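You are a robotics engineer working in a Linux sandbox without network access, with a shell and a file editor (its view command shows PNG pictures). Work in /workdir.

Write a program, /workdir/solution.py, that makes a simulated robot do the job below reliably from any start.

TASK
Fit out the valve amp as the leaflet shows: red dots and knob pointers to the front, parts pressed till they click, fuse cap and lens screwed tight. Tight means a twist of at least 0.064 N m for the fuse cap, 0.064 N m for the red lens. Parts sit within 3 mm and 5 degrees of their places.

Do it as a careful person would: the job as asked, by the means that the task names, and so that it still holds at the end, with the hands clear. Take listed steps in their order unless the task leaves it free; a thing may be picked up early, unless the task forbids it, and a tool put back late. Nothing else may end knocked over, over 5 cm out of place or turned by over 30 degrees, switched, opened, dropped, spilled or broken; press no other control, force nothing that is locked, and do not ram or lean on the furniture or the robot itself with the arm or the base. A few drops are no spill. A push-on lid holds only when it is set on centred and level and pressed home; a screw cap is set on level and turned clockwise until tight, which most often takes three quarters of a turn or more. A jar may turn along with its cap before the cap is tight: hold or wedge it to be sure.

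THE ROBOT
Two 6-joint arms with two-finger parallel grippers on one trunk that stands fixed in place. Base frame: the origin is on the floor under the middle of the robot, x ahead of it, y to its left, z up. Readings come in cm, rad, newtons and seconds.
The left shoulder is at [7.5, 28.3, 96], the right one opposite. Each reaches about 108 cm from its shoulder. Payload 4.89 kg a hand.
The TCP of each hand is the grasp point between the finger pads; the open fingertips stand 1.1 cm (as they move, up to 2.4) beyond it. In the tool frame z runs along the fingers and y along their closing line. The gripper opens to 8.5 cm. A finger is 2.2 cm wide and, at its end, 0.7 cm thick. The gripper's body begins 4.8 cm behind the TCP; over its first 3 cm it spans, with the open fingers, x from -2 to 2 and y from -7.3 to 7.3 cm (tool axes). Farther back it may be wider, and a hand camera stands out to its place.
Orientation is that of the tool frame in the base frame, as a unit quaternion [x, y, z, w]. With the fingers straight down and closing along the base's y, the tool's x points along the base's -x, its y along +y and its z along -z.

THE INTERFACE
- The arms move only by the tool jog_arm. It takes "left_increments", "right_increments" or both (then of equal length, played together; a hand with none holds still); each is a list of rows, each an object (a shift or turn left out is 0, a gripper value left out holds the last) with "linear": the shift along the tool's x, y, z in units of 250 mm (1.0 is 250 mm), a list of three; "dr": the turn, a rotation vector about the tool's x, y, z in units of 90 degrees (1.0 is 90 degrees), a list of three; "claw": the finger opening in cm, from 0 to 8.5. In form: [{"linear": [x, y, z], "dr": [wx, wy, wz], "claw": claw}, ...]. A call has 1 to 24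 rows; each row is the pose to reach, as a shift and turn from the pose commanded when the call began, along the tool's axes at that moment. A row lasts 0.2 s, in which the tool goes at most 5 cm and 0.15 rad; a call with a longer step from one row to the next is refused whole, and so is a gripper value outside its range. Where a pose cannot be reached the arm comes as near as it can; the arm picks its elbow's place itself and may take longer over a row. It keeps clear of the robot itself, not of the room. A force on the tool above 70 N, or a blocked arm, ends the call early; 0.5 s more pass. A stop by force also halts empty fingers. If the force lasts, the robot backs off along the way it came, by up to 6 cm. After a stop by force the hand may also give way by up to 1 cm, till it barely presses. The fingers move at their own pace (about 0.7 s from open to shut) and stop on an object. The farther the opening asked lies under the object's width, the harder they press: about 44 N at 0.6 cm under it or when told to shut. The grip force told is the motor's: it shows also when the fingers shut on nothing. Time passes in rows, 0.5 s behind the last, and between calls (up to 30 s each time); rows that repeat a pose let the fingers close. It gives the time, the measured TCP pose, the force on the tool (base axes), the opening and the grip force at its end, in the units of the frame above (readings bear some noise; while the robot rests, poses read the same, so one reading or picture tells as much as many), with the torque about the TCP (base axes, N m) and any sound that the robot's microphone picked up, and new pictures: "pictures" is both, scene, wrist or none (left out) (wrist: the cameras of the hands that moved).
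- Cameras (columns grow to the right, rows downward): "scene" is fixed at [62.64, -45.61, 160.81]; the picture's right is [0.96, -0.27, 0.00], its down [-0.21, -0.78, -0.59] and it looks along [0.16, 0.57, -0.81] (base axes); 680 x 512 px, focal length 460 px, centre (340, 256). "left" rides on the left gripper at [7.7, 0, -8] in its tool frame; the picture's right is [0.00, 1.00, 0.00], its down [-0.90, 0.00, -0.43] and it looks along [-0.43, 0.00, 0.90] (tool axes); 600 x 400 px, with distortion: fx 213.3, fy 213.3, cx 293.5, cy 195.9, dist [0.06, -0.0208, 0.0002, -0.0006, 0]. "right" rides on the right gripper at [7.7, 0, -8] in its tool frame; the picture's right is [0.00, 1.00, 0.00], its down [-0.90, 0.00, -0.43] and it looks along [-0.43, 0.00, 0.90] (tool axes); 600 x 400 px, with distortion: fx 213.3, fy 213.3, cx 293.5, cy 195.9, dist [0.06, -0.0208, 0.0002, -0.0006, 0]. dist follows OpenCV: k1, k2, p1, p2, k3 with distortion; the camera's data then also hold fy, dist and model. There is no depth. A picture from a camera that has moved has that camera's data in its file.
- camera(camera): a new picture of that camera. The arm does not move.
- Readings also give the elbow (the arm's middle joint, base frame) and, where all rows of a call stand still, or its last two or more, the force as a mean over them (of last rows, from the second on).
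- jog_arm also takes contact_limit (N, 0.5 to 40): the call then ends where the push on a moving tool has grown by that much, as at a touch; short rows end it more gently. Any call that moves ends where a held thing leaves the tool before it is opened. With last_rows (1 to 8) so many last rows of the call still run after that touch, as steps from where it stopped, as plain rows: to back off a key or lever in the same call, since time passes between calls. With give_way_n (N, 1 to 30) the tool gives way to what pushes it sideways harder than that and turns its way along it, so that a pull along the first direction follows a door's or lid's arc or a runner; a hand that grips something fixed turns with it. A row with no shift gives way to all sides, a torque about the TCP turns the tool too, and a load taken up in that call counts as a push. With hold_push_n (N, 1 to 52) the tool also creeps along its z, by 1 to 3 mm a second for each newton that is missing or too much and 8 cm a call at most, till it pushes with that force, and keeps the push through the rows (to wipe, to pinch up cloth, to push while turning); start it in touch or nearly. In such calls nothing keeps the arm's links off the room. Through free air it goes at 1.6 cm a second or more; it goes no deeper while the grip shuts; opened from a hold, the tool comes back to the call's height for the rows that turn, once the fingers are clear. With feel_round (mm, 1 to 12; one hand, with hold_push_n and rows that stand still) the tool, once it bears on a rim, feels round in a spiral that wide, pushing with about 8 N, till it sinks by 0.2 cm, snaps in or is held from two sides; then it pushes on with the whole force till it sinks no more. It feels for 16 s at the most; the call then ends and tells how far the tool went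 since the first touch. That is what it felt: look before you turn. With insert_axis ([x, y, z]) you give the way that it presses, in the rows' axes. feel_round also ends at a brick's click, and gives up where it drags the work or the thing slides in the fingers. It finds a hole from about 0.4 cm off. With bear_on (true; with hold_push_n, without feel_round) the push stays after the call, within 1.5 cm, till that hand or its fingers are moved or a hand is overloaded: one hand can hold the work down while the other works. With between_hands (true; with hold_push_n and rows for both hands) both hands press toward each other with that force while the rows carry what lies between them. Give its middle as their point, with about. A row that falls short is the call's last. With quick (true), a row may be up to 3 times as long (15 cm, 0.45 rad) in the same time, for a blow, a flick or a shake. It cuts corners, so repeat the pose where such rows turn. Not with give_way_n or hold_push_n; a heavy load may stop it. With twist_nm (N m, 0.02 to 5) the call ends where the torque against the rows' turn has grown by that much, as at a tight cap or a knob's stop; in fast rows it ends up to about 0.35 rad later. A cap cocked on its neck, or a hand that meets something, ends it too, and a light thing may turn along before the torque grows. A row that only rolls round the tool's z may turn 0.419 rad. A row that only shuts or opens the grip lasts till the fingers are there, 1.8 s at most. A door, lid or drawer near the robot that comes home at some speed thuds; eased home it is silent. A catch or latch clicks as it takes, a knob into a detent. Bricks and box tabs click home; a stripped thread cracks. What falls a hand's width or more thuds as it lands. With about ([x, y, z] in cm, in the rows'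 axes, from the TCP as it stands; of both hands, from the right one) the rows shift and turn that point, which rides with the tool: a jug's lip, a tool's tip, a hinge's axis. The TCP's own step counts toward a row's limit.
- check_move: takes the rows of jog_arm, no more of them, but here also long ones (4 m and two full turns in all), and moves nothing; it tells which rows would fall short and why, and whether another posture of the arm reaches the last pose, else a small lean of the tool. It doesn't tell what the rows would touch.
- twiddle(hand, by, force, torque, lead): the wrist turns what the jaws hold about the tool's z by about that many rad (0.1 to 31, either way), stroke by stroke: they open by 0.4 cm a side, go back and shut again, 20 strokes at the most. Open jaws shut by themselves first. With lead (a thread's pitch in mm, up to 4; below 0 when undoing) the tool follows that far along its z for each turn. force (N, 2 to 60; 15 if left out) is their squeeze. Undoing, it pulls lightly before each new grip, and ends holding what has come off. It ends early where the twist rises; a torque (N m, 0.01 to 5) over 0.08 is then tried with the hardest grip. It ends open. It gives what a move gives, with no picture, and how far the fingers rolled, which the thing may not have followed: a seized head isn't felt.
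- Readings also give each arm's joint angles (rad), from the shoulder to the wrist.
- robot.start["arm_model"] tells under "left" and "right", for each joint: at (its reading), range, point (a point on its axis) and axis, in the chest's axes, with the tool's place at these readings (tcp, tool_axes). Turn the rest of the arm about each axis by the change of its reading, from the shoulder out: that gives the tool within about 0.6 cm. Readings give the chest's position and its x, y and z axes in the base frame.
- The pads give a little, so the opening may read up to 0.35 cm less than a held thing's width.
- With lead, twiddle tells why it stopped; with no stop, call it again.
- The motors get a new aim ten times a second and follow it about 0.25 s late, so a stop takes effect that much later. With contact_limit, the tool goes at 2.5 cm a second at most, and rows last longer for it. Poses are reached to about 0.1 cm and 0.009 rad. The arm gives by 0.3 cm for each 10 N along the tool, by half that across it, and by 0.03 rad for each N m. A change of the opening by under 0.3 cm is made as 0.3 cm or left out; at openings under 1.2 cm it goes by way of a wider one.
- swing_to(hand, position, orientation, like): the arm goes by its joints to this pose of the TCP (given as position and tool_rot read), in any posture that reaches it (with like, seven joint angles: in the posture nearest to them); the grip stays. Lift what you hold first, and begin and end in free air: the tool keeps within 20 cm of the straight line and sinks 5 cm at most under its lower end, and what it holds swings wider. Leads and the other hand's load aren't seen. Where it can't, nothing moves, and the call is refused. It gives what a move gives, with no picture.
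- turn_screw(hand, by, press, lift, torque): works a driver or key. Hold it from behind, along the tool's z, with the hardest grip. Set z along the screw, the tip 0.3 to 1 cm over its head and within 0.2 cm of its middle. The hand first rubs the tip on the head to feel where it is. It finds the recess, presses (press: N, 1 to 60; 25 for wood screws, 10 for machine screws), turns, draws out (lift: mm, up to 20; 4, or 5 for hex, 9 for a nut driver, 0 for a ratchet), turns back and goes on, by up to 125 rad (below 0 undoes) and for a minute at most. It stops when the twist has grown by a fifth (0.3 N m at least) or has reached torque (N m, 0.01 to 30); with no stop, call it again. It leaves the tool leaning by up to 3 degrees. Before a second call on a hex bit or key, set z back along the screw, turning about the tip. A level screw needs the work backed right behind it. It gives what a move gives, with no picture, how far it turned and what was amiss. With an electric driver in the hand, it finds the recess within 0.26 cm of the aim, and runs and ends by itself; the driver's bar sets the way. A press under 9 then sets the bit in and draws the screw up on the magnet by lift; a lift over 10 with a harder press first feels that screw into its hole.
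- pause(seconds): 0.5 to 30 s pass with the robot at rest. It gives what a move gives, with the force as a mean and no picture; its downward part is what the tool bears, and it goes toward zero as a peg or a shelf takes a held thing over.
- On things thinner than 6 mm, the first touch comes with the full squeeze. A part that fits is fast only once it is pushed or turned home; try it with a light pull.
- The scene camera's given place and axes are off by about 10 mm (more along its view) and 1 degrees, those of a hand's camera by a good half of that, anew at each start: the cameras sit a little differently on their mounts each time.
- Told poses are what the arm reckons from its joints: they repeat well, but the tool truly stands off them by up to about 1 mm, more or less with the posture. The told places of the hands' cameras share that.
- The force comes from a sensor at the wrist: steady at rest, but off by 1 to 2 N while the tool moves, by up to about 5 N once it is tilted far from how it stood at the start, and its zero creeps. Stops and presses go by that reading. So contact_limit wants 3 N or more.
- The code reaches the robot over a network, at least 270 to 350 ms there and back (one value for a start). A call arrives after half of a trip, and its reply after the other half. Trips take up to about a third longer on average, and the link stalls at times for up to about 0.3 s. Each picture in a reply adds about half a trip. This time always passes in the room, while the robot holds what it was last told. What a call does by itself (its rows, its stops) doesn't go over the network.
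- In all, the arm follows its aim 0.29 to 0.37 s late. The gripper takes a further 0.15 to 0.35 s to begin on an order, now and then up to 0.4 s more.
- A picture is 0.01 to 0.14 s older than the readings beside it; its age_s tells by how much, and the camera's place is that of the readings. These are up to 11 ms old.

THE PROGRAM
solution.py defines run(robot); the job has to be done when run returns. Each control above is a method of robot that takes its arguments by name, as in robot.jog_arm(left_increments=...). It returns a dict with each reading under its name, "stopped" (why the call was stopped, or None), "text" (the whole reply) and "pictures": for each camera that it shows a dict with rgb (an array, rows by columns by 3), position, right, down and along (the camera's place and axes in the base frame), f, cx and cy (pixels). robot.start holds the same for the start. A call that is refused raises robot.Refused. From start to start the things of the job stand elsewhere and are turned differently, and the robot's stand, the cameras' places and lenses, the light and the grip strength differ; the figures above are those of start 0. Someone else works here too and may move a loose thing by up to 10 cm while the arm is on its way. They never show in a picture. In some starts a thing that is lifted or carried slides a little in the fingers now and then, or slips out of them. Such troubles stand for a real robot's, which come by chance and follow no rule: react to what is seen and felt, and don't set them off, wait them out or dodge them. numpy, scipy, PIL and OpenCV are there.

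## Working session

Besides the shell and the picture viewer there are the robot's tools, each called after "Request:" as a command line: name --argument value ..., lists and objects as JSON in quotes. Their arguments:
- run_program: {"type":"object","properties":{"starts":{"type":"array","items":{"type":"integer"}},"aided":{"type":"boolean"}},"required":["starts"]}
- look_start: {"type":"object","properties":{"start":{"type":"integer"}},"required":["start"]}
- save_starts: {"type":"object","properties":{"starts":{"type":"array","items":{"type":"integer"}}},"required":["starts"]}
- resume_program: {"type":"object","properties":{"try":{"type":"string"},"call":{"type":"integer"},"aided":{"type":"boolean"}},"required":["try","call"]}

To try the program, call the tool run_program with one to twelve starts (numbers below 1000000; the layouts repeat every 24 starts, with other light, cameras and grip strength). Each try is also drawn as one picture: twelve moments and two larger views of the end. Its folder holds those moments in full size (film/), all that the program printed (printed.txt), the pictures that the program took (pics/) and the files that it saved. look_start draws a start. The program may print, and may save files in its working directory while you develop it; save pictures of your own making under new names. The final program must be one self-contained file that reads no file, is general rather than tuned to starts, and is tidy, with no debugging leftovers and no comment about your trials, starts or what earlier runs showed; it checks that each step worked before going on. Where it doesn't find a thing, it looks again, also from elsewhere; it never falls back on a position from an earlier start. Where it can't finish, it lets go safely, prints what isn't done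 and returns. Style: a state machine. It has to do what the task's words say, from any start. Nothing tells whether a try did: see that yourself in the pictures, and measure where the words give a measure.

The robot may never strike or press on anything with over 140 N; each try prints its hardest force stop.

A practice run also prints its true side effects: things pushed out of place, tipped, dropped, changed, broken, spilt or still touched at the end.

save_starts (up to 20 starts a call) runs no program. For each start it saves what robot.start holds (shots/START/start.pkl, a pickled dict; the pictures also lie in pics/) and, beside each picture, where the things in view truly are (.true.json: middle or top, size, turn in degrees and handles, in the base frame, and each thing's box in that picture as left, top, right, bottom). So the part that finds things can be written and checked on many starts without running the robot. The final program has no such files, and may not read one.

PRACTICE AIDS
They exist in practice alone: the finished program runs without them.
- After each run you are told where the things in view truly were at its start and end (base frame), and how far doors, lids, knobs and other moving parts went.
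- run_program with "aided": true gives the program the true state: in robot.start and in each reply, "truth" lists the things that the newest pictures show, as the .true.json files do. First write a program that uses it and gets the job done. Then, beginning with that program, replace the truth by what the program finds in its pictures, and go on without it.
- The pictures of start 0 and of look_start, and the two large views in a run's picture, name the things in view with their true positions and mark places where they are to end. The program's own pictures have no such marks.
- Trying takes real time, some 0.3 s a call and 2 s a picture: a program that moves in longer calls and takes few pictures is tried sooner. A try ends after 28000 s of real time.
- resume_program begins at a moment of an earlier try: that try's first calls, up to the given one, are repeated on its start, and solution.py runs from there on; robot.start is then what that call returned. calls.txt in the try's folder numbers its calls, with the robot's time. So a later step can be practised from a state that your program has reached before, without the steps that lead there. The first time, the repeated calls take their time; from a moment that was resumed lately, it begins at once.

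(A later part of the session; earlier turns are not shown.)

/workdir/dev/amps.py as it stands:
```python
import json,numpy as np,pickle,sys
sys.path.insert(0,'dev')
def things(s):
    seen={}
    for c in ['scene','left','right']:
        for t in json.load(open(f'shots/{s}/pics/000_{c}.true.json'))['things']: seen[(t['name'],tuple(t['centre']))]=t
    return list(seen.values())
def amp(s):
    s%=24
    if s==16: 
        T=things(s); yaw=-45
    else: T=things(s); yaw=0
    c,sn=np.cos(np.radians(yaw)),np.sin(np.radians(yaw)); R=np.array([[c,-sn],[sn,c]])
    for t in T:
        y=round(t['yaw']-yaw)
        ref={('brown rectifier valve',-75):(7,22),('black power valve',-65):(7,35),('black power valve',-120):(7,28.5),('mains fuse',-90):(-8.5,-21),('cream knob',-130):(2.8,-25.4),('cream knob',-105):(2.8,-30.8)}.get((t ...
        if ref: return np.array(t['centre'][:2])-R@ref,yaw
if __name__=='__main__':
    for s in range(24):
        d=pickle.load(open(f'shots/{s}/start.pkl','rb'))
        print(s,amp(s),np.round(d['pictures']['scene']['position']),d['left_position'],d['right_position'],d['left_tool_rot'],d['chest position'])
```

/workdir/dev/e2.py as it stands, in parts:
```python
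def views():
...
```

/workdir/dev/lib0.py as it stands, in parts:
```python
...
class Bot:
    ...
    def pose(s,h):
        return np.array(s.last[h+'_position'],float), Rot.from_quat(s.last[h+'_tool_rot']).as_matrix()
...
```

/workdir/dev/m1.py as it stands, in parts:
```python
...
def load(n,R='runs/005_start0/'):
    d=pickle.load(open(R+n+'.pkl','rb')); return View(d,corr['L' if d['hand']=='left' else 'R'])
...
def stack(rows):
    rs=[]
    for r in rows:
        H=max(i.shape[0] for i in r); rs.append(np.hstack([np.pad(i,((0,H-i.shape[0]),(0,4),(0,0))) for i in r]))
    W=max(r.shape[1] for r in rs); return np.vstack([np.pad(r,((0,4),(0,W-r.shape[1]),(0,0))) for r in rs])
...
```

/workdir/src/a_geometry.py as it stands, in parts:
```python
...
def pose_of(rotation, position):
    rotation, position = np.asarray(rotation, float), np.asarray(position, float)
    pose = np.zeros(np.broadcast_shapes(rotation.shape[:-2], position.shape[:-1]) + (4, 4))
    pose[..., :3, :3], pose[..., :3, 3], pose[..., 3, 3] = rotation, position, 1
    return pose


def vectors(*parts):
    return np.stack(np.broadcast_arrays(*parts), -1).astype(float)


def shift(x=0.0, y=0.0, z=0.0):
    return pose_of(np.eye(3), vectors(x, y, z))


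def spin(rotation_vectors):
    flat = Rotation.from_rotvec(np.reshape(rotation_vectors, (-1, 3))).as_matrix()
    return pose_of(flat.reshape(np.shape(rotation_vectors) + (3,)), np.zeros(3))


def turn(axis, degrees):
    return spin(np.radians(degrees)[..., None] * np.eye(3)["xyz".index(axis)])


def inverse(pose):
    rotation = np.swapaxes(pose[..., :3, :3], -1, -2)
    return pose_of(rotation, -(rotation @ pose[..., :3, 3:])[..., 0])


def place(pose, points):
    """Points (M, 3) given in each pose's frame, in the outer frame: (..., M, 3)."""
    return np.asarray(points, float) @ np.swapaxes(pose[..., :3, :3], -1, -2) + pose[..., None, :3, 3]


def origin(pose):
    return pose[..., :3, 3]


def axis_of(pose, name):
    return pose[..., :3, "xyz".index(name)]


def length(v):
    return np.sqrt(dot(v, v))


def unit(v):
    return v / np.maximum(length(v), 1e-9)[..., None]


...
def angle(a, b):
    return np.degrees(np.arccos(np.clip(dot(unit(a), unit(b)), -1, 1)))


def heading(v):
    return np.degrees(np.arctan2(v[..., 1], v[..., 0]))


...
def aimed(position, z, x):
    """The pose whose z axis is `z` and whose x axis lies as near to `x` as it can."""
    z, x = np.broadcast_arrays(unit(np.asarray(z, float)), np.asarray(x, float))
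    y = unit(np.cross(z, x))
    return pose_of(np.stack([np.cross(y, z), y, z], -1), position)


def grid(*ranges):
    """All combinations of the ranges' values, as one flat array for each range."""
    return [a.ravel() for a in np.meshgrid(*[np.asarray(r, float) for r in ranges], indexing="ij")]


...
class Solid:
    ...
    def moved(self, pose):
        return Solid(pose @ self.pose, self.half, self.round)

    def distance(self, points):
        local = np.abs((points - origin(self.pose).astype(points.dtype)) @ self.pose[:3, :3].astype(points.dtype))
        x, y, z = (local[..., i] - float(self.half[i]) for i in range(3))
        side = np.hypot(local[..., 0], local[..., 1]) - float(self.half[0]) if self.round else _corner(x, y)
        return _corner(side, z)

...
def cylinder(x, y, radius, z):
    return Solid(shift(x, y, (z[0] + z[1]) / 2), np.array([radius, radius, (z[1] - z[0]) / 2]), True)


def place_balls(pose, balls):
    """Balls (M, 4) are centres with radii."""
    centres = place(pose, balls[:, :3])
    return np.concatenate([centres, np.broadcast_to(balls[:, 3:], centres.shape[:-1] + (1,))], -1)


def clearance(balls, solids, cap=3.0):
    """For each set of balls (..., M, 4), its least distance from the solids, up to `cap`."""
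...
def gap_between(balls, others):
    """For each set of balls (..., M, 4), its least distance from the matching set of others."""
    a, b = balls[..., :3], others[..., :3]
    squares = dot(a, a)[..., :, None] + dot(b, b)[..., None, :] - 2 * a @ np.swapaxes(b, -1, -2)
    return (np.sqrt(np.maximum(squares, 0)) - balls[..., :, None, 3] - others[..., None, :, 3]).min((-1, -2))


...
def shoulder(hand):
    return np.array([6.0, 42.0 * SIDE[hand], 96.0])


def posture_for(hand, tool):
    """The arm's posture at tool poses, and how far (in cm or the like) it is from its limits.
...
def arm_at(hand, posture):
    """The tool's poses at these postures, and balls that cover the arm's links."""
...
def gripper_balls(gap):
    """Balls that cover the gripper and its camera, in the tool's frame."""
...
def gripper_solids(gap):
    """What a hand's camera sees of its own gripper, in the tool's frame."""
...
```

```bash
cd /workdir; python3 - <<'E'
import sys; sys.path.insert(0,'dev')
from amps import *
for a in (0,24,1,25,49):
    print(a,sorted((t['name'][:9],t['centre']) for t in things(a) if 'capac' in t['name'] or 'shield' in t['name']))
import cv2
ims=[]
for i,s in enumerate([24,25,26,29,30,31,34,37,38,40,41,42,43,44,45,49,55,62,64,66]):
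    d=pickle.load(open(f'shots/{s}/start.pkl','rb')); p=d['pictures']['left' if i%2 else 'right']
    im=np.ascontiguousarray(p['rgb'][::-1,::-1,::-1][100:400:,100:500]); cv2.putText(im,f"{s} f{p['f']:.0f} {p['rgb'].shape[1]} m{p['rgb'].mean():.0f}",(4,290),0,.5,(0,255,255)); ims.append(im)
cv2.imwrite('v/a.png',np.vstack([np.hstack(ims[i:i+5]) for i in range(0,20,5)]))
E
```

```text
0 [('can capac', [74.7, 53.2, 75.6]), ('can capac', [80.3, 53.3, 75.6]), ('valve shi', [70.9, -16.1, 77.4]), ('valve shi', [87.9, -10.7, 75.9]), ('valve shi', [98.8, -16.1, 75.4])]
24 [('can capac', [74.7, 53.2, 75.6]), ('can capac', [80.3, 53.3, 75.6]), ('valve shi', [70.9, -16.1, 77.4]), ('valve shi', [87.9, -10.7, 75.9]), ('valve shi', [98.8, -16.1, 75.4])]
1 [('can capac', [75.0, 43.5, 77.0]), ('can capac', [77.3, 58.9, 75.6]), ('valve shi', [90.0, -8.4, 75.9]), ('valve shi', [95.9, -7.8, 75.4]), ('valve shi', [97.7, -16.8, 75.4])]
25 [('can capac', [75.0, 43.5, 77.0]), ('can capac', [77.3, 58.9, 75.6]), ('valve shi', [90.0, -8.4, 75.9]), ('valve shi', [95.9, -7.8, 75.4]), ('valve shi', [97.7, -16.8, 75.4])]
49 [('can capac', [75.0, 43.5, 77.0]), ('can capac', [77.3, 58.9, 75.6]), ('valve shi', [90.0, -8.4, 75.9]), ('valve shi', [95.9, -7.8, 75.4]), ('valve shi', [97.7, -16.8, 75.4])]
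```

View /workdir/v/a.png

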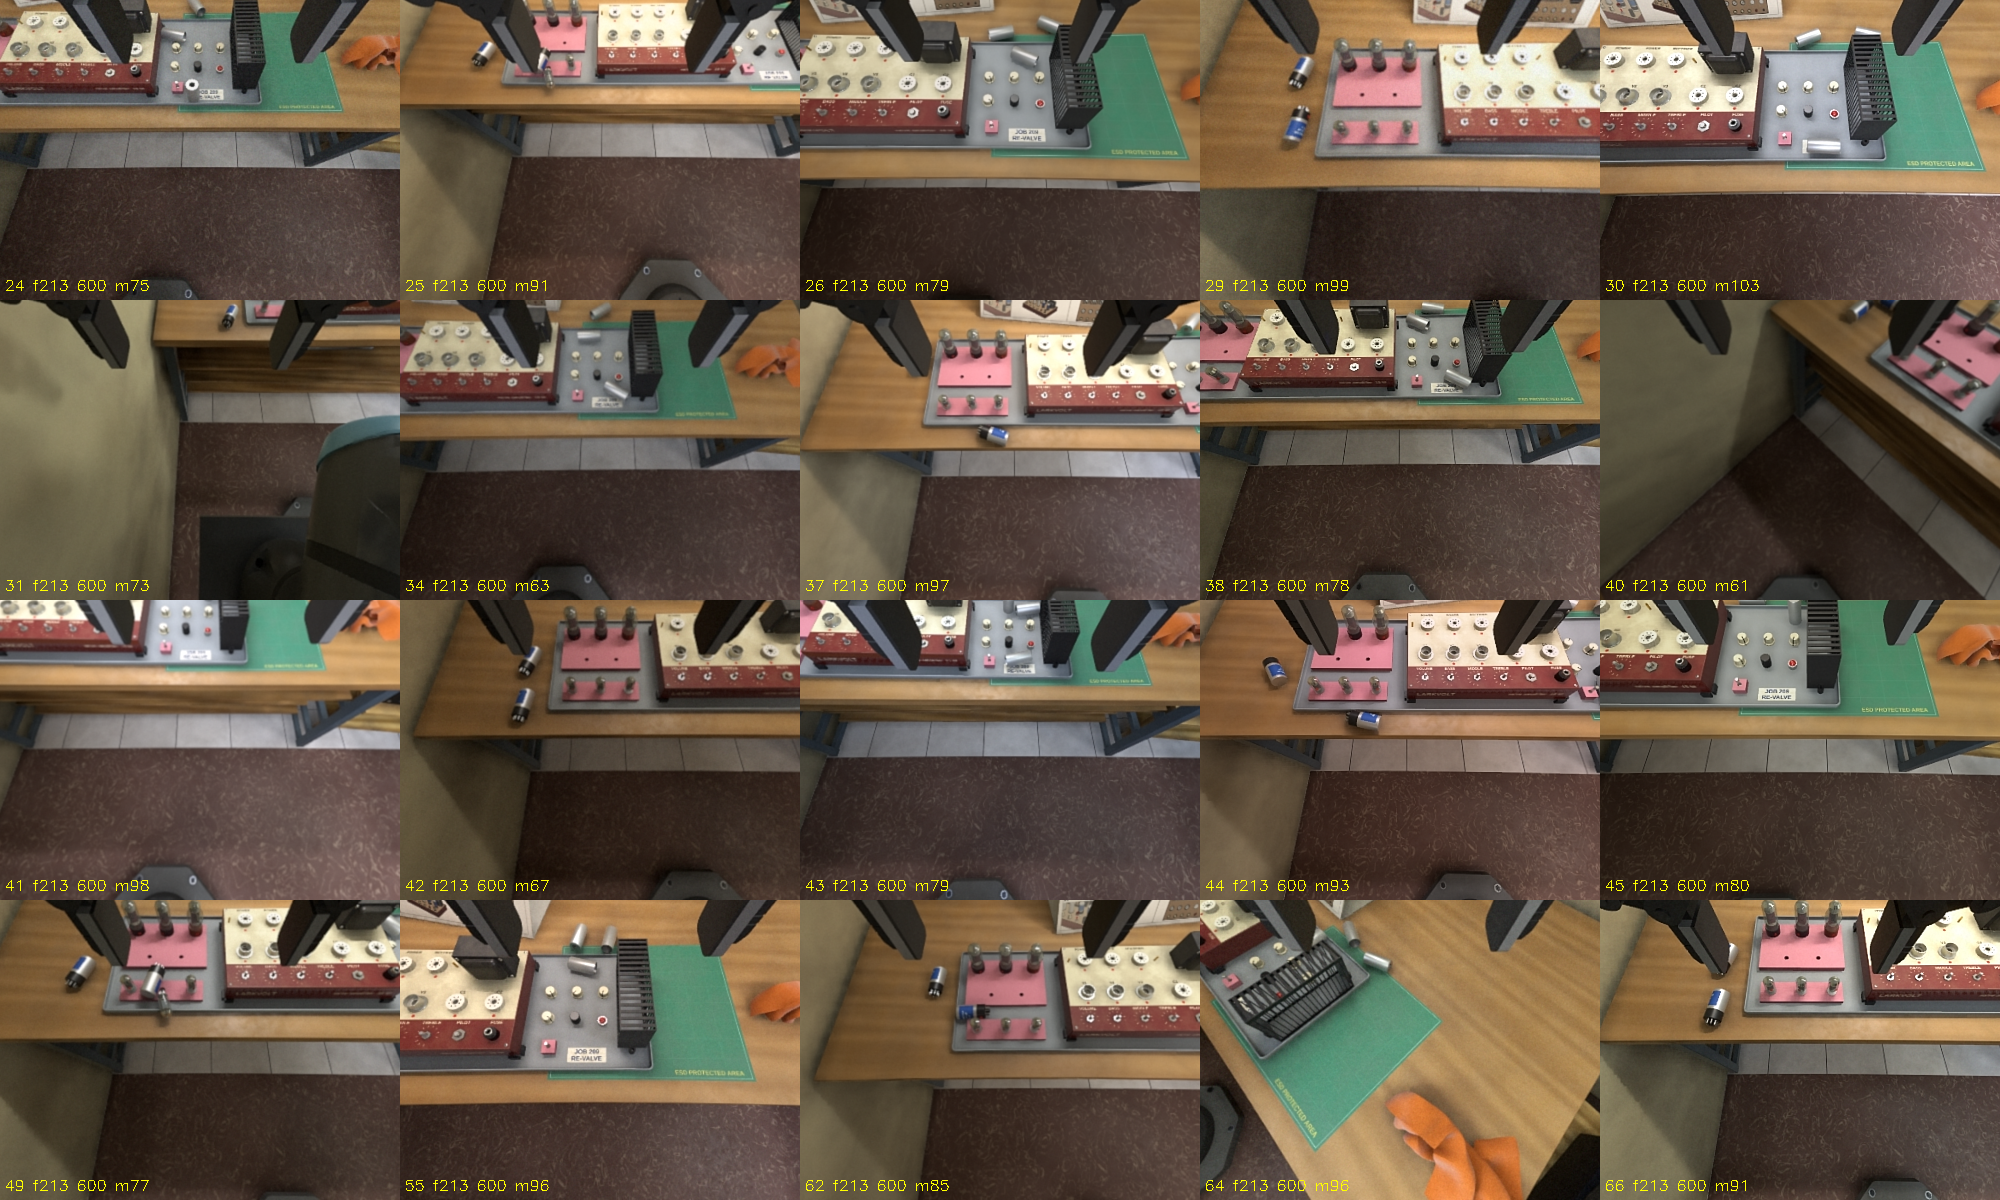

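```bash
cd /workdir && cat > src/b_models.py <<'E'


# ---------------------------------------------------------------- the amp and its tray

PLATE_HEIGHT = 79.7
TABLE, TRAY, FOAM = -5.7, -5.2, -4.0
RED_DOTS = np.array([(-4.18, y, 0.03) for y in (12.2, 6.6, 1.0, -5.8, -12.2)] + [(3.62, y, 0.03) for y in (11.6, 5.8, 0)])
TRANSFORMER = box((2.9, 9.5), (-14.6, -6.9), (0, 6.4))
AMP_SOLIDS = [
    box((-10, 10), (-16, 16), (TRAY, 0)), TRANSFORMER,
    box((-2.7, 9.5), (19.5, 37.5), (TRAY, FOAM)), box((-10.3, -5.7), (20.5, 36.5), (TRAY, -4.3)),
    box((-9.75, -7.25), (-22.25, -19.75), (TRAY, -3.9)),
    *[cylinder(5.8, y, 1.5, (0, 1.0)) for y in (11.6, 5.8, 0)],
    *[cylinder(-2, y, 1.5, (0, 1.0)) for y in (-5.8, -12.2)],
    *[cylinder(-2, y, 1.25, (0, 1.55)) for y in (12.2, 6.6, 1.0)],
    *[cylinder(-7.6, y, 0.3, (0, 1.4)) for y in (12.5, 7.5, 2.5, -2.5)],
    cylinder(-7.6, -7.6, 0.5, (0, 0.9)), cylinder(-7.6, -13, 0.95, (0, 1.2)), cylinder(-7.6, -13, 0.58, (0, 1.85)),
]
TRAY_SOLIDS = [
    box((-30, 60), (-80, 80), (TABLE - 6, TABLE)), box((-12.6, 12.6), (-39.5, 39.5), (TABLE, TRAY)),
    *[box((12.2 * s, 12.7 * s), (-39.5, 39.5), (TABLE, -4.4)) for s in (-1, 1)],
    *[box((-12.6, 12.6), (39.1 * s, 39.6 * s), (TABLE, -4.4)) for s in (-1, 1)],
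    *[box((8.4 * s, 10.8 * s), (14.4 * t, 16.8 * t), (TRAY, -4.0)) for s in (-1, 1) for t in (-1, 1)],
]
WALL = box((-200, 200), (59, 99), (-100, 100))
E
cat > src/c_vision.py <<'E'


# ---------------------------------------------------------------- pictures

@dataclass
class Camera:
    """A camera's correction to its told place: a shift and a rotation vector in its own axes."""
    error: np.ndarray = field(default_factory=lambda: np.zeros(6))

    def corrected(self, told):
        return told @ shift(*self.error[:3]) @ spin(self.error[3:])


@lru_cache(None)
def pixel_rays(lens, width, height):
    """Unit rays, in the camera's axes, through every second pixel."""
    f, cx, cy, *distortion = lens
    pixels = np.stack(np.meshgrid(np.arange(0, width, 2.0), np.arange(0, height, 2.0)), -1)
    return lens_rays(lens, pixels.reshape(-1, 2)).astype(np.float32)


def lens_rays(lens, pixels):
    f, cx, cy, *distortion = lens
    matrix = np.array([[f, 0, cx], [0, f, cy], [0, 0, 1]])
    flat = cv2.undistortPoints(np.reshape(pixels, (-1, 1, 2)), matrix, np.array(distortion))[:, 0]
    return unit(np.c_[flat, np.ones(len(flat))])


class View:
    """One picture with the place it was taken from; `screens` are the robot's solids in it."""

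    def __init__(self, picture, camera, screens=()):
        self.rgb, self.camera, self.screens = picture["rgb"], camera, list(screens)
        self.told = aimed(picture["position"], picture["along"], picture["right"])
        self.lens = (picture["f"], picture["cx"], picture["cy"], *picture.get("dist", np.zeros(5)))
        self.size = np.array(self.rgb.shape[1::-1])
        self.relocate()

    def relocate(self):
        self.pose = self.camera.corrected(self.told)
        self.eye = origin(self.pose)

    def project(self, points):
        """Pixels of points; those behind the camera or far out of the picture get -99."""
        f, cx, cy, k1, k2, p1, p2, _ = (float(value) for value in self.lens)
        local = (points - self.eye.astype(points.dtype)) @ self.pose[:3, :3].astype(points.dtype)
        depth = np.maximum(local[..., 2], 1e-3)
        x, y = local[..., 0] / depth, local[..., 1] / depth
        r2 = x * x + y * y
        scale = 1 + k1 * r2 + k2 * r2 * r2 + 2 * p1 * y + 2 * p2 * x
        pixels = np.stack([cx + f * (x * scale + p2 * r2), cy + f * (y * scale + p1 * r2)], -1)
        pixels[r2 > 3] = -99
        return pixels

    def on_level(self, pixels, height):
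        rays = lens_rays(self.lens, pixels) @ self.pose[:3, :3].T
        return self.eye + rays * ((height - self.eye[2]) / np.minimum(rays[:, 2:], -1e-3))

    def depth_of(self, solids):
        """The distance to the nearest of these solids and the robot's, for every second pixel."""
        rays = pixel_rays(self.lens, *self.size) @ self.pose[:3, :3].T.astype(np.float32)
        depth = np.full(len(rays), 999, np.float32)
        for solid in [*solids, *self.screens]:
            way = origin(solid.pose) - self.eye
            cone = np.sqrt(max(dot(way, way) - dot(solid.half, solid.half), 0))
            hit = np.flatnonzero(rays @ way.astype(np.float32) > (cone or -np.inf))
            depth[hit] = np.minimum(depth[hit], solid.depth(self.eye, rays[hit]))
        return depth.reshape(-1, (self.size[0] + 1) // 2)

    @cached_property
    def dots(self):
        """Pixels of small red spots on a light ground."""
        image = self.rgb.astype(np.float32)
        green = image[..., 1]
        ground = cv2.morphologyEx(cv2.GaussianBlur(green, (0, 0), 0.7), cv2.MORPH_CLOSE,
                                  cv2.getStructuringElement(cv2.MORPH_ELLIPSE, (17, 17)))
        red = cv2.GaussianBlur(image[..., 0], (0, 0), 0.6)
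        redness = np.clip((image[..., 0] - green) / (ground + 10) - 0.15, 0, None)
        spots = (cv2.GaussianBlur(redness, (0, 0), 0.6) > 0.12) & (green < 0.8 * ground) & (red > 0.55 * ground)
        count, labels, stats, _ = cv2.connectedComponentsWithStats(spots.astype(np.uint8))
        found = []
        for i in range(1, count):
            x, y, width, height, area = stats[i]
            if area < 3 or max(width, height) > 18 or min(x, y, *(self.size - [x + width, y + height])) < 3:
                continue
            window = np.s_[y - 1:y + height + 1, x - 1:x + width + 1]
            weight = redness[window] * cv2.dilate((labels[window] == i).astype(np.uint8), np.ones((3, 3)))
            moments = cv2.moments(weight)
            if moments["m00"] > 0:
                found.append((x - 1 + moments["m10"] / moments["m00"], y - 1 + moments["m01"] / moments["m00"]))
        return np.reshape(found, (-1, 2))


def sample(image, pixels, mode=cv2.INTER_LINEAR):
    """The image's values at pixels (..., 2); 0 outside."""
    flat = pixels.reshape(-1, 2).astype(np.float32)
    padded = np.pad(flat, ((0, -len(flat) % 1024 or 1024), (0, 0))).reshape(-1, 1024, 2)
    values = cv2.remap(image, padded, None, mode)
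    return values.reshape((-1,) + image.shape[2:])[:len(flat)].reshape(pixels.shape[:-1] + image.shape[2:])


# ---------------------------------------------------------------- finding the amp

def guess_amp(views):
    """The amp's rough pose from its red and cream top, and how well that matches (0 to 1)."""
    x, y = np.meshgrid(np.arange(-12.0, 13), np.arange(-20.0, 21), indexing="ij")
    points = vectors(x, y, 0.1)
    plate = (np.abs(x) <= 10) & (np.abs(y) <= 16)
    template = np.full(x.shape + (3,), (120, 115, 110), np.float32)
    template[plate] = (205, 195, 160)
    template[plate & (x < -4.8)] = (115, 35, 40)
    template[TRANSFORMER.distance(points) < 0] = (45, 45, 45)
    floor = vectors(*np.meshgrid(np.arange(-60.0, 201), np.arange(-130.0, 131), indexing="ij"), PLATE_HEIGHT)

    def traits(rgb):
        logs = np.log(cv2.GaussianBlur(rgb, (0, 0), 0.8) + 15)
        return np.dstack([logs[..., 1], 2 * (logs[..., 0] - logs[..., 1])])

    maps = []
    for view in views:
        pixels = view.project(floor)
        seen = sample(view.depth_of([]), pixels / 2, cv2.INTER_NEAREST) > 100
        flat = traits(sample(cv2.GaussianBlur(view.rgb, (0, 0), 1.5).astype(np.float32), pixels))
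        flat[~seen] = flat[seen].mean(0)
        maps.append(flat + RANDOM.normal(0, 0.05, flat.shape).astype(np.float32))
    best = (0, None)
    for yaw in range(-90, 91, 3):
        rotation = cv2.getRotationMatrix2D((130, 130), -yaw, 1)
        scores = [cv2.matchTemplate(cv2.warpAffine(m, rotation, (261, 261), borderMode=cv2.BORDER_REPLICATE),
                                    traits(template), cv2.TM_CCOEFF_NORMED) for m in maps]
        total = (np.clip(scores, 0, 1) ** 6).sum(0) ** (1 / 6)
        row, column = np.unravel_index(total.argmax(), total.shape)
        if total.max() > best[0]:
            best = total.max(), shift(70, 0, PLATE_HEIGHT) @ turn("z", yaw) @ shift(row - 118, column - 110)
    return best[1], best[0]
E
cat > /tmp/t.py <<'E'
import glob,pickle,sys,time
for f in sorted(glob.glob('src/[a-c]*.py')): exec(open(f).read())
sys.path.insert(0,'dev'); from amps import amp
def tool(d,h): return pose_of(Rotation.from_quat(d[h+'_tool_rot']).as_matrix(),d[h+'_position'])
for s in sorted(int(x.split('/')[1]) for x in glob.glob('shots/*/start.pkl')):
    d=pickle.load(open(f'shots/{s}/start.pkl','rb')); t=time.time()
    V=[View(p,Camera(),[] if h=='scene' else [g.moved(tool(d,h)) for g in gripper_solids(8.5)]) for h,p in d['pictures'].items()]
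    T,sc=guess_amp(V); o,yaw=amp(s)
    print(s,round(float(sc),2),(origin(T)[:2]-o).round(1),round(heading(axis_of(T,'x'))-yaw),end=' | ')
print(time.time()-t)
E
python3 /tmp/t.py
```

```text
0 0.82 [-2.9 -0. ] 3 | 1 0.8 [-0.8 -0. ] -3 | 2 0.86 [ 0.9 -0.9] -3 | 3 0.87 [-1.4 -1.8] -3 | 4 0.86 [2.  1.1] -3 | 5 0.76 [-1.5 -0.2] 3 | 6 0.75 [-1.1 -1.8] -3 | 7 0.81 [-0.6 -1.2] 3 | 8 0.85 [-1.2  0.1] 3 | 9 0.92 [-0.8 -0.8] -3 | 10 0.78 [-1.1 -0.8] -3 | 11 0.85 [0.5 0.2] -3 | 12 0.94 [-1.1 -0.8] -3 | 13 0.82 [-2.1 -1. ] -3 | 14 0.86 [-1.5  0.5] 0 | 15 0.9 [-1.5 -1.5] 0 | 16 0.83 [-0.7  0.7] 0 | 17 0.76 [-1.6  2.7] -3 | 18 0.85 [-0.9 -1.2] 3 | 19 0.77 [-0.8 -0.3] -3 | 20 0.84 [-1.1 -0.8] -3 | 21 0.79 [-2.4 -1. ] 3 | 22 0.9 [ 0.5 -1.5] 0 | 23 0.8 [-0.5 -0.5] 0 | 24 0.86 [-1.5  0.5] 0 | 25 0.76 [ 1.1 -2.1] -3 | 26 0.86 [-1.1 -0.8] -3 | 29 0.9 [-0.5 -0.5] 0 | 30 0.85 [-1.1 -0.8] -3 | 31 0.85 [-0.3  0.2] -3 | 34 0.86 [-1.1 -0.8] -3 | 37 0.81 [ 1.  -0.1] -3 | 38 0.81 [-0.9  0.1] 3 | 40 0.67 [46.4  6.7] -45 | 41 0.8 [ 0.5 -2.5] 0 | 42 0.83 [-2.5  0.5] 0 | 43 0.8 [1.3 1.6] -3 | 44 0.82 [-1.1 -0.8] -3 | 45 0.84 [-0.6 -1. ] -3 | 49 0.72 [-1.8 -1. ] -3 | 55 0.88 [-0.5  0.5] 0 | 62 0.83 [-0.5 -0.5] 0 | 64 0.85 [-1.6  0.6] 3 | 66 0.78 [-1.5  0.5] 0 | 1.7100191116333008
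```

```bash
cd /workdir && python3 - <<'E'
s=open('src/c_vision.py').read()
i=s.index('def guess_amp')
s=s[:i]+'''def guess_amp(views, not_at=()):
    """The amp's rough pose from its red and cream top and the pink foam beside it."""
    points = vectors(*np.meshgrid(np.arange(-13.0, 14), np.arange(-24.0, 41), indexing="ij"), 0)
    template = np.full(points.shape, (125, 120, 115), np.float32)
    for solid, colour in ((PLATE, (205, 195, 160)), (FRONT_STRIP, (115, 35, 40)), (TRANSFORMER, (45, 45, 45)),
                          (BIG_FOAM, (190, 105, 120)), (SMALL_FOAM, (170, 105, 115))):
        template[solid.distance(points + origin(solid.pose) * UP) <= 0] = colour
    floor = vectors(*np.meshgrid(np.arange(-60.0, 201), np.arange(-130.0, 131), indexing="ij"), PLATE_HEIGHT)

    def traits(rgb):
        red, green, blue = cv2.split(np.log(cv2.GaussianBlur(rgb, (0, 0), 0.8) + 15))
        return np.dstack([0.7 * green, 2 * (red - green), 2 * (blue - green)])

    maps = []
    for view in views:
        pixels = view.project(floor)
        seen = sample(view.depth_of([]), pixels / 2, cv2.INTER_NEAREST) > 100
        flat = traits(sample(cv2.GaussianBlur(view.rgb, (0, 0), 1).astype(np.float32), pixels))
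        flat[~seen] = flat[seen].mean(0)
        maps.append(flat + RANDOM.normal(0, 0.05, flat.shape).astype(np.float32))
    guesses = []
    for yaw in range(-90, 91, 3):
        rotation = cv2.getRotationMatrix2D((130, 130), -yaw, 1)
        scores = [cv2.matchTemplate(cv2.warpAffine(m, rotation, (261, 261), borderMode=cv2.BORDER_REPLICATE),
                                    traits(template), cv2.TM_CCOEFF_NORMED) for m in maps]
        total = (np.clip(scores, 0, 1) ** 4).sum(0)
        row, column = np.unravel_index(total.argmax(), total.shape)
        amp = shift(70, 0, PLATE_HEIGHT) @ turn("z", yaw) @ shift(row - 117, column - 106)
        if all(length(origin(amp) - origin(wrong)) > 6 for wrong in not_at):
            guesses.append((total.max(), amp))
    return max(guesses, key=lambda guess: guess[0], default=(0, None))[1]


def match_dots(view, amp, solids, reach):
    """The plate's dots that the view shows, and their pixels, if the amp is within `reach` of `amp`."""
    dots = place(amp, RED_DOTS)
    rims = dots[:, None] + 0.3 * vectors([1, -1, 0, 0], [0, 0, 1, -1], 0)
    depth = sample(view.depth_of(solids), view.project(rims) / 2, cv2.INTER_NEAREST)
    dots = np.flatnonzero((depth > length(rims - view.eye) - 0.6).all(1) | (reach > 2))
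    best = (0, RED_DOTS[:0], view.dots[:0])
    if len(view.dots) and len(dots):
        seen = place(inverse(amp), view.on_level(view.dots, amp[2, 3]))
        for yaw in np.linspace(-2.5, 2.5, 11) * reach:
            model = place(turn("z", yaw), RED_DOTS[dots])
            offsets = seen[None] - model[:, None]
            for offset in offsets[length(offsets) < reach]:
                misses = length(offsets - offset)
                hit = misses.min(1) < 0.45
                merit = hit.sum() - 0.1 * length(offset) - misses.min(1)[hit].mean()
                if merit > best[0]:
                    best = merit, RED_DOTS[dots][hit], view.dots[misses.argmin(1)[hit]]
    return best[1:]


def adjust(amp, sightings, cameras=()):
    """Fit the amp's pose, and these cameras' errors, to (view, dots, pixels) sightings."""
    def apply(values):
        for i, camera in enumerate(cameras):
            camera.error = values[4 + 6 * i:10 + 6 * i]
        return amp @ shift(*values[:3]) @ turn("z", values[3])

    def misfit(values):
        moved = apply(values)
        for view, _, _ in sightings:
            view.relocate()
        pixels = [(view.project(place(moved, dots)) - seen).ravel() / 0.3 for view, dots, seen in sightings]
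        priors = [values[:2] / 3, [values[2] / (0.1 if cameras else 0.005), values[3] / (5 if cameras else 0.4)]]
        priors += [camera.error / ([0.4] * 3 + [0.012] * 3) for camera in cameras]
        return np.concatenate(pixels + priors)

    values = np.concatenate([np.zeros(4)] + [camera.error for camera in cameras])
    for loss in ("linear", "soft_l1", "cauchy"):
        values = least_squares(misfit, values, loss=loss, f_scale=2, x_scale="jac").x
    misfit(values)
    return apply(values)
'''
open('src/c_vision.py','w').write(s)
s=open('src/b_models.py').read()
s=s.replace('''TRANSFORMER = box((2.9, 9.5), (-14.6, -6.9), (0, 6.4))
''','''PLATE, FRONT_STRIP = box((-10, 10), (-16, 16), (TRAY, 0)), box((-10, -4.8), (-16, 16), (TRAY, 0))
TRANSFORMER = box((2.9, 9.5), (-14.6, -6.9), (0, 6.4))
BIG_FOAM, SMALL_FOAM = box((-2.7, 9.5), (19.5, 37.5), (TRAY, FOAM)), box((-10.3, -5.7), (20.5, 36.5), (TRAY, -4.3))
FUSE_BLOCK = box((-9.75, -7.25), (-22.25, -19.75), (TRAY, -3.9))
''').replace('''    box((-10, 10), (-16, 16), (TRAY, 0)), TRANSFORMER,
    box((-2.7, 9.5), (19.5, 37.5), (TRAY, FOAM)), box((-10.3, -5.7), (20.5, 36.5), (TRAY, -4.3)),
    box((-9.75, -7.25), (-22.25, -19.75), (TRAY, -3.9)),
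''','''    PLATE, TRANSFORMER, BIG_FOAM, SMALL_FOAM, FUSE_BLOCK,
''')
s+='''UNSURVEYED = [box((-25, 25), (-50, 56), (TABLE, 5.5)),
              box((0, 10), (-26, 28), (0, 31)).moved(shift(13, 0, TABLE) @ turn("y", 30))]
'''
open('src/b_models.py','w').write(s)
E
sed -i 's/T,sc=guess_amp(V)/T=guess_amp(V); sc=0/; s/round(float(sc),2),//' /tmp/t.py; python3 /tmp/t.py
cat > src/e_motion.py <<'E'


# ---------------------------------------------------------------- moving the arms

class Setback(Exception):
    """A step did not work; the state machine decides how to go on."""


class Rig:
    """The robot with its newest readings, and what each hand holds."""

    def __init__(self, robot, bench):
        self.robot, self.bench, self.readings = robot, bench, dict(robot.start)
        self.cameras = {name: Camera() for name in ("scene", *SIDE)}
        self.held = dict.fromkeys(SIDE)

    def tool(self, hand):
        return pose_of(Rotation.from_quat(self.readings[hand + "_tool_rot"]).as_matrix(),
                       self.readings[hand + "_position"])

    def gap(self, hand):
        return round(float(np.clip(self.readings[hand + "_finger_gap"], 0, WIDE_OPEN)), 1)

    def force(self, hand):
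        return np.array(self.readings[hand + "_wrist_force"])

    def call(self, control, **arguments):
        try:
            reply = getattr(self.robot, control)(**arguments)
        except self.robot.Refused as refusal:
            raise Setback(f"{control} was refused: {refusal}")
        self.readings.update(reply)
        return reply

    def view(self, name, picture=None):
        picture = picture or self.call("camera", camera=name)["pictures"][name]
        screens = [solid.moved(self.tool(hand)) for hand in SIDE for solid in gripper_solids(self.gap(hand))]
        return View(picture, self.cameras[name], screens)

    def jog(self, hand, poses, claw=None, **options):
        """Go through these tool poses, a row each, till a call is stopped."""
        for first in range(0, len(poses), 24):
            steps = inverse(self.tool(hand)) @ poses[first:first + 24]
            turns = Rotation.from_matrix(steps[:, :3, :3]).as_rotvec()
            rows = [{"linear": (origin(step) / 25).tolist(), "dr": (by / (np.pi / 2)).tolist()}
                    for step, by in zip(steps, turns)]
            if claw is not None:
                rows = [dict(row, claw=float(claw)) for row in rows]
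            reply = self.call("jog_arm", **{hand + "_increments": rows}, **options)
            if reply["stopped"]:
                break
        return reply

    def grip(self, hand, claw):
        return self.call("jog_arm", **{hand + "_increments": [{"claw": float(claw)}]})

    def follow(self, hand, path, step, claw=None, **options):
        """Follow a finely drawn path, easing in and out, at `step` cm a row."""
        change = inverse(path[:-1]) @ path[1:]
        turns = Rotation.from_matrix(change[:, :3, :3]).magnitude()
        progress = np.r_[0, np.cumsum(np.maximum(length(origin(change)) / step, turns / 0.125))]
        total = progress[-1]
        rows = int(total + 1.5) + 1
        pace = np.minimum(np.minimum(np.arange(1, rows + 1), np.arange(rows, 0, -1)), 2)
        at = np.interp(np.cumsum(pace) / pace.sum() * total, progress, np.arange(len(path)))
        below = np.minimum(at.astype(int), len(change) - 1)
        poses = path[below] @ part_way(change[below], at - below)
        return self.jog(hand, poses, claw, **options)

    def slide(self, hand, goal, step=1.0, claw=None, **options):
        """Go straight to the goal."""
        start = self.tool(hand)
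        return self.follow(hand, start @ part_way(inverse(start) @ goal, np.linspace(0, 1, 9)), step, claw, **options)

    def settle(self, hand, goal):
        for _ in range(2):
            miss = inverse(self.tool(hand)) @ goal
            if length(origin(miss)) < 0.04 and Rotation.from_matrix(miss[:3, :3]).magnitude() < 0.004:
                return
            self.slide(hand, goal)

    def balls(self, hand, gap=None):
        """Balls that cover the gripper and what it holds, in the tool's frame."""
        balls, held = gripper_balls(self.gap(hand) if gap is None else gap), self.held[hand]
        return np.concatenate([balls, place_balls(held.pose, held.kind.balls)]) if held else balls

    def body(self, hand):
        """Balls that cover a whole arm where it is now."""
        tool = self.tool(hand)
        return np.concatenate([place_balls(tool, self.balls(hand)), arm_at(hand, posture_for(hand, tool)[0])[1]])

    def route(self, hand, goal, claw=None):
        """The shortest of a family of arches to the goal that keeps clear of everything."""
        start, end = posture_for(hand, np.array([self.tool(hand), goal]))[0]
        balls = self.balls(hand) if claw is None else np.concatenate([self.balls(hand), gripper_balls(claw)])
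        solids, other = self.bench.obstacles(), self.body(OTHER[hand])
        t = np.linspace(0, 1, 41)[:, None]
        blend = t ** 3 * (10 - 15 * t + 6 * t * t)
        best = (-np.inf, None)
        arches = sorted(product((0, 3, 6, 10, 15, 21, 28), (0, 6, 14, 24)), key=lambda arch: arch[0] + 1.5 * arch[1])
        for lift, back in [(None, 0), *arches]:
            postures = start + blend * (end - start)
            if lift is not None:
                top = max(start[2], end[2]) + lift
                postures[:, 2] += (1 - t[:, 0] ** 5 - (1 - t[:, 0]) ** 5) * (top - postures[:, 2])
                postures[:, 1] -= back * np.sin(np.pi * t[:, 0]) ** 2
            limit = max(REACH - 1.5, length(start[1:3]), length(end[1:3]))
            postures[:, 1] = np.clip(postures[:, 1], 22, np.sqrt(limit ** 2 - postures[:, 2] ** 2))
            path, arm = arm_at(hand, postures)
            moving = np.concatenate([place_balls(path, balls), arm], 1)
            room = np.minimum(clearance(moving, solids), gap_between(moving, other) - 1)
            gone = np.r_[0, np.cumsum(length(np.diff(origin(path), axis=0)))]
            wanted = np.minimum(np.minimum(room[0] + 0.2 * gone, room[-1] + 0.2 * (gone[-1] - gone)) - 0.15, 2.2)
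            best = max(best, ((room - wanted).min(), path), key=lambda option: option[0])
            if best[0] >= 0:
                break
        if best[0] < -0.7:
            raise Setback(f"no clear way for the {hand} arm")
        return best[1]

    def travel(self, hand, goal, claw=None):
        reply = self.follow(hand, self.route(hand, goal, claw), 2.6 if self.held[hand] else 4.0, claw)
        if reply["stopped"] or length(origin(self.tool(hand)) - origin(goal)) > 1.5:
            raise Setback(f"the {hand} arm did not get through: {reply['stopped']}")

    def park(self, hand):
        """Draw the arm back, out of the other's way."""
        middle = heading(origin(self.bench.amp) - shoulder(hand))
        swing, far, high = grid(np.arange(-10, 51, 10), (42, 50), (104, 112))
        tools = (shift(*shoulder(hand)[:2], high) @ turn("z", middle + SIDE[hand] * swing) @ shift(far)
                 @ turn("z", 180) @ POINTING_DOWN)
        posture, slack = posture_for(hand, tools)
        moving = np.concatenate([place_balls(tools, self.balls(hand)), arm_at(hand, posture)[1]], 1)
        room = clearance(moving, self.bench.obstacles(), cap=5)
        goal = tools[np.argmax(10 * room + np.minimum(slack, 5) - 0.2 * np.abs(swing - 30) - 0.1 * (far + high))]
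        if length(origin(goal) - origin(self.tool(hand))) > 4:
            self.travel(hand, goal)

    def viewpoints(self, hand, target, toward, distance, roll=None):
        """Tool poses, best first, whose camera sees the target from about `toward` and `distance`."""
        count = 2500
        spread = RANDOM.uniform(0, 1, (count, 1)) ** 2
        ways = unit(unit(toward) + 0.7 * spread * RANDOM.normal(size=(count, 3)))
        far = distance * (1 + 1.2 * spread[:, 0] * RANDOM.uniform(0, 1, count))
        sight = turn("y", -RANDOM.uniform(2, 26, count)) @ turn("x", RANDOM.uniform(-10, 10, count))
        tools = aimed(target + ways * far[:, None], -ways, RANDOM.normal(size=(count, 3)))
        tools = tools @ inverse(sight) @ shift(*-CAMERA_IN_TOOL)
        posture, slack = posture_for(hand, tools)
        now = posture_for(hand, self.tool(hand))[0]
        cost = (angle(ways, toward) / 12 + 5 * np.log(far / distance) + angle(axis_of(tools, "z"), -UP) / 50
                + 0.5 * np.abs(posture - now)[:, 3:].sum(1))
        if roll is not None:
            cost += angle(axis_of(tools, "x")[:, :2], roll[:2]) / 20
        solids = self.bench.obstacles()
        for solid in self.bench.solids():
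            cost += 4 * (solid.depth(target, ways.astype(np.float32)) < far)
        best = np.flatnonzero(slack > 1.5)
        best = best[np.argsort(cost[best])[:400]]
        moving = np.concatenate([place_balls(tools[best], self.balls(hand, WIDE_OPEN)),
                                 arm_at(hand, posture[best])[1]], 1)
        best = best[(clearance(moving, solids) > 1.5) & (gap_between(moving, self.body(OTHER[hand])) > 3)]
        return tools[best]

    def look(self, hand, target, toward, distance, roll=None):
        """A picture of the target, or None if the hand can't get one."""
        for tool in self.viewpoints(hand, target, toward, distance, roll)[:3]:
            try:
                self.route(hand, tool)
            except Setback:
                continue
            if self.gap(hand) < WIDE_OPEN - 0.3 and self.bench.headroom(self.tool(hand)) < 1:
                self.travel(hand, tool)
                self.grip(hand, WIDE_OPEN)
            else:
                self.travel(hand, tool, WIDE_OPEN)
            self.jog(hand, self.tool(hand)[None])
            return self.view(hand)


def part_way(step, share):
    """A share of a step: its shift along a straight line, its turn about a fixed axis."""
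    turns = Rotation.from_matrix(step[..., :3, :3]).as_rotvec()
    return pose_of(spin(turns * share[:, None])[:, :3, :3], origin(step) * share[:, None])
E
cat > dev/x_survey.py <<'E'
import pickle,time
class Bench:
    amp=None
    def solids(s): return [x.moved(s.amp) for x in AMP_SOLIDS+TRAY_SOLIDS]
    def obstacles(s): return s.solids()+[x.moved(s.amp) for x in UNSURVEYED+[WALL]]
    def headroom(s,t): return 3
DOT_LOOKS=[((0,4,0),(-.5,.1,1),24,0),((0,4,0),(-.3,.55,1),20,-75),((0,4,0),(-.45,-.35,1),20,75)]
LOOKS={'left':[((0,30,-4),(-.8,-.1,1),27,0),((2,30,-4),(0,0,1),28,0),((2,44,-5),(-.1,-.2,1),27,0),((-4,44,-5),(-.6,0,1),27,0),((-14,28,-5),(-.3,0,1),27,0)],
 'right':[((0,-26,-4),(-.8,.1,1),27,0),((0,-26,-4),(0,0,1),28,0),((12,-26,-5),(-.3,.2,1),27,0),((12,-34,-5),(-.3,-.5,1),27,0),((-6,-40,-5),(-.3,-.2,1),27,0)]}
def run(robot):
    b=Bench(); rig=Rig(robot,b); data=[]
    call=rig.call
    def logged(c,**k):
        r=call(c,**k)
        if c=='camera':
            n=k['camera']; data.append(dict(name=n,picture=r['pictures'][n],truth=r.get('truth'),tools={h:rig.tool(h) for h in SIDE},gaps={h:rig.gap(h) for h in SIDE}))
        return r
    rig.call=logged
    b.amp=guess_amp([rig.view(n,p) for n,p in robot.start['pictures'].items()])
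    print('guess',origin(b.amp).round(1)); sight=[]; views=[]
    def look(h,t,w,d,roll):
        t0=time.process_time()
        v=rig.look(h,place(b.amp,[t])[0],b.amp[:3,:3]@w,d,axis_of(b.amp@turn('z',180+roll),'x'))
        if v is None: print('no view',h,t); return
        views.append(v); return v
    order=['left','right'] if origin(b.amp)[1]>0 else ['right','left']
    try:
      for h in order:
        rig.park(OTHER[h])
        for i,(t,w,d,roll) in enumerate(DOT_LOOKS):
            v=look(h,t,np.multiply(w,[1,SIDE[h],1]),d,roll*SIDE[h])
            if v is None: continue
            dots,px=match_dots(v,b.amp,b.solids(),4.5 if not sight else 1.9)
            if not sight and len(dots)>=5: b.amp=adjust(b.amp,[(v,dots,px)],[Camera()])
            if len(dots)>=4: sight.append((v,dots,px))
            print(h,len(dots),round(length(v.eye-place(b.amp,[t])[0])),end='; ')
        for L in LOOKS[h]+(LOOKS['left'][:3] if h=='right' and order[0]=='right' else []): look(h,*L)
      cams=[rig.cameras[h] for h in SIDE]
      b.amp=adjust(b.amp,sight,cams)
      for v in views: v.relocate()
      sight=[(v,*match_dots(v,b.amp,b.solids(),.6)) for v in views]; sight=[s for s in sight if len(s[1])>=3]
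      b.amp=adjust(b.amp,sight,cams)
      e=np.concatenate([length(v.project(place(b.amp,d))-p) for v,d,p in sight])
      print('\namp',origin(b.amp).round(2),heading(axis_of(b.amp,'x')).round(2),len(e),np.median(e).round(2),'t',rig.readings['time'])
      rig.park(order[1]); rig.view('scene')
    except Setback as e: print('SETBACK',e)
    pickle.dump(dict(data=data,amp=b.amp,errors={h:c.error for h,c in rig.cameras.items()}),open('survey.pkl','wb'))
E
cat src/[a-e]*.py dev/x_survey.py > solution.py
```

```text
0 [-2.9 -1. ] 3 | 1 [-1.1 -0.9] 3 | 2 [-0.9 -1.2] 3 | 3 [-0.6 -2.2] 3 | 4 [1.5 1.5] 0 | 5 [-1.5 -0.2] 3 | 6 [-0.9 -1.2] 3 | 7 [-0.6 -2.2] 3 | 8 [-1.1 -0.9] 3 | 9 [-1.1 -1.2] 3 | 10 [-0.9 -1.2] 3 | 11 [ 0.5 -0.1] 3 | 12 [-1.5 -0.5] 0 | 13 [-2.9 -1. ] 3 | 14 [-0.9 -0.9] 3 | 15 [-1.8 -2.2] 3 | 16 [-0.2  0.7] 3 | 17 [-1.3  1.3] 3 | 18 [-0.9 -1.2] 3 | 19 [-1.2  0.3] 3 | 20 [-0.9 -1.2] 3 | 21 [-2.4 -1. ] 3 | 22 [ 0.2 -2.1] 3 | 23 [-1.1 -0.9] 3 | 24 [-1.9 -1. ] 3 | 25 [-2.1 -1. ] 3 | 26 [-0.9 -1.2] 3 | 29 [-0.4 -1.2] 3 | 30 [-0.9 -1.2] 3 | 31 [-0.7 -0.2] 3 | 34 [-0.9 -1.2] 3 | 37 [-1.9 -1. ] 3 | 38 [-0.9 -0.9] 3 | 40 [-3.1 -1.8] 9 | 41 [ 0.  -3.6] 3 | 42 [-1.9 -1.2] 3 | 43 [ 0.5 -0.5] 0 | 44 [-0.9 -1.2] 3 | 45 [-0.4 -0.9] 3 | 49 [-1.1 -1.9] 3 | 55 [-0.7 -0.2] 3 | 62 [-0.9 -0.9] 3 | 64 [-1.7  2. ] 3 | 66 [-1.9 -0.2] 3 | 1.518117904663086
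```

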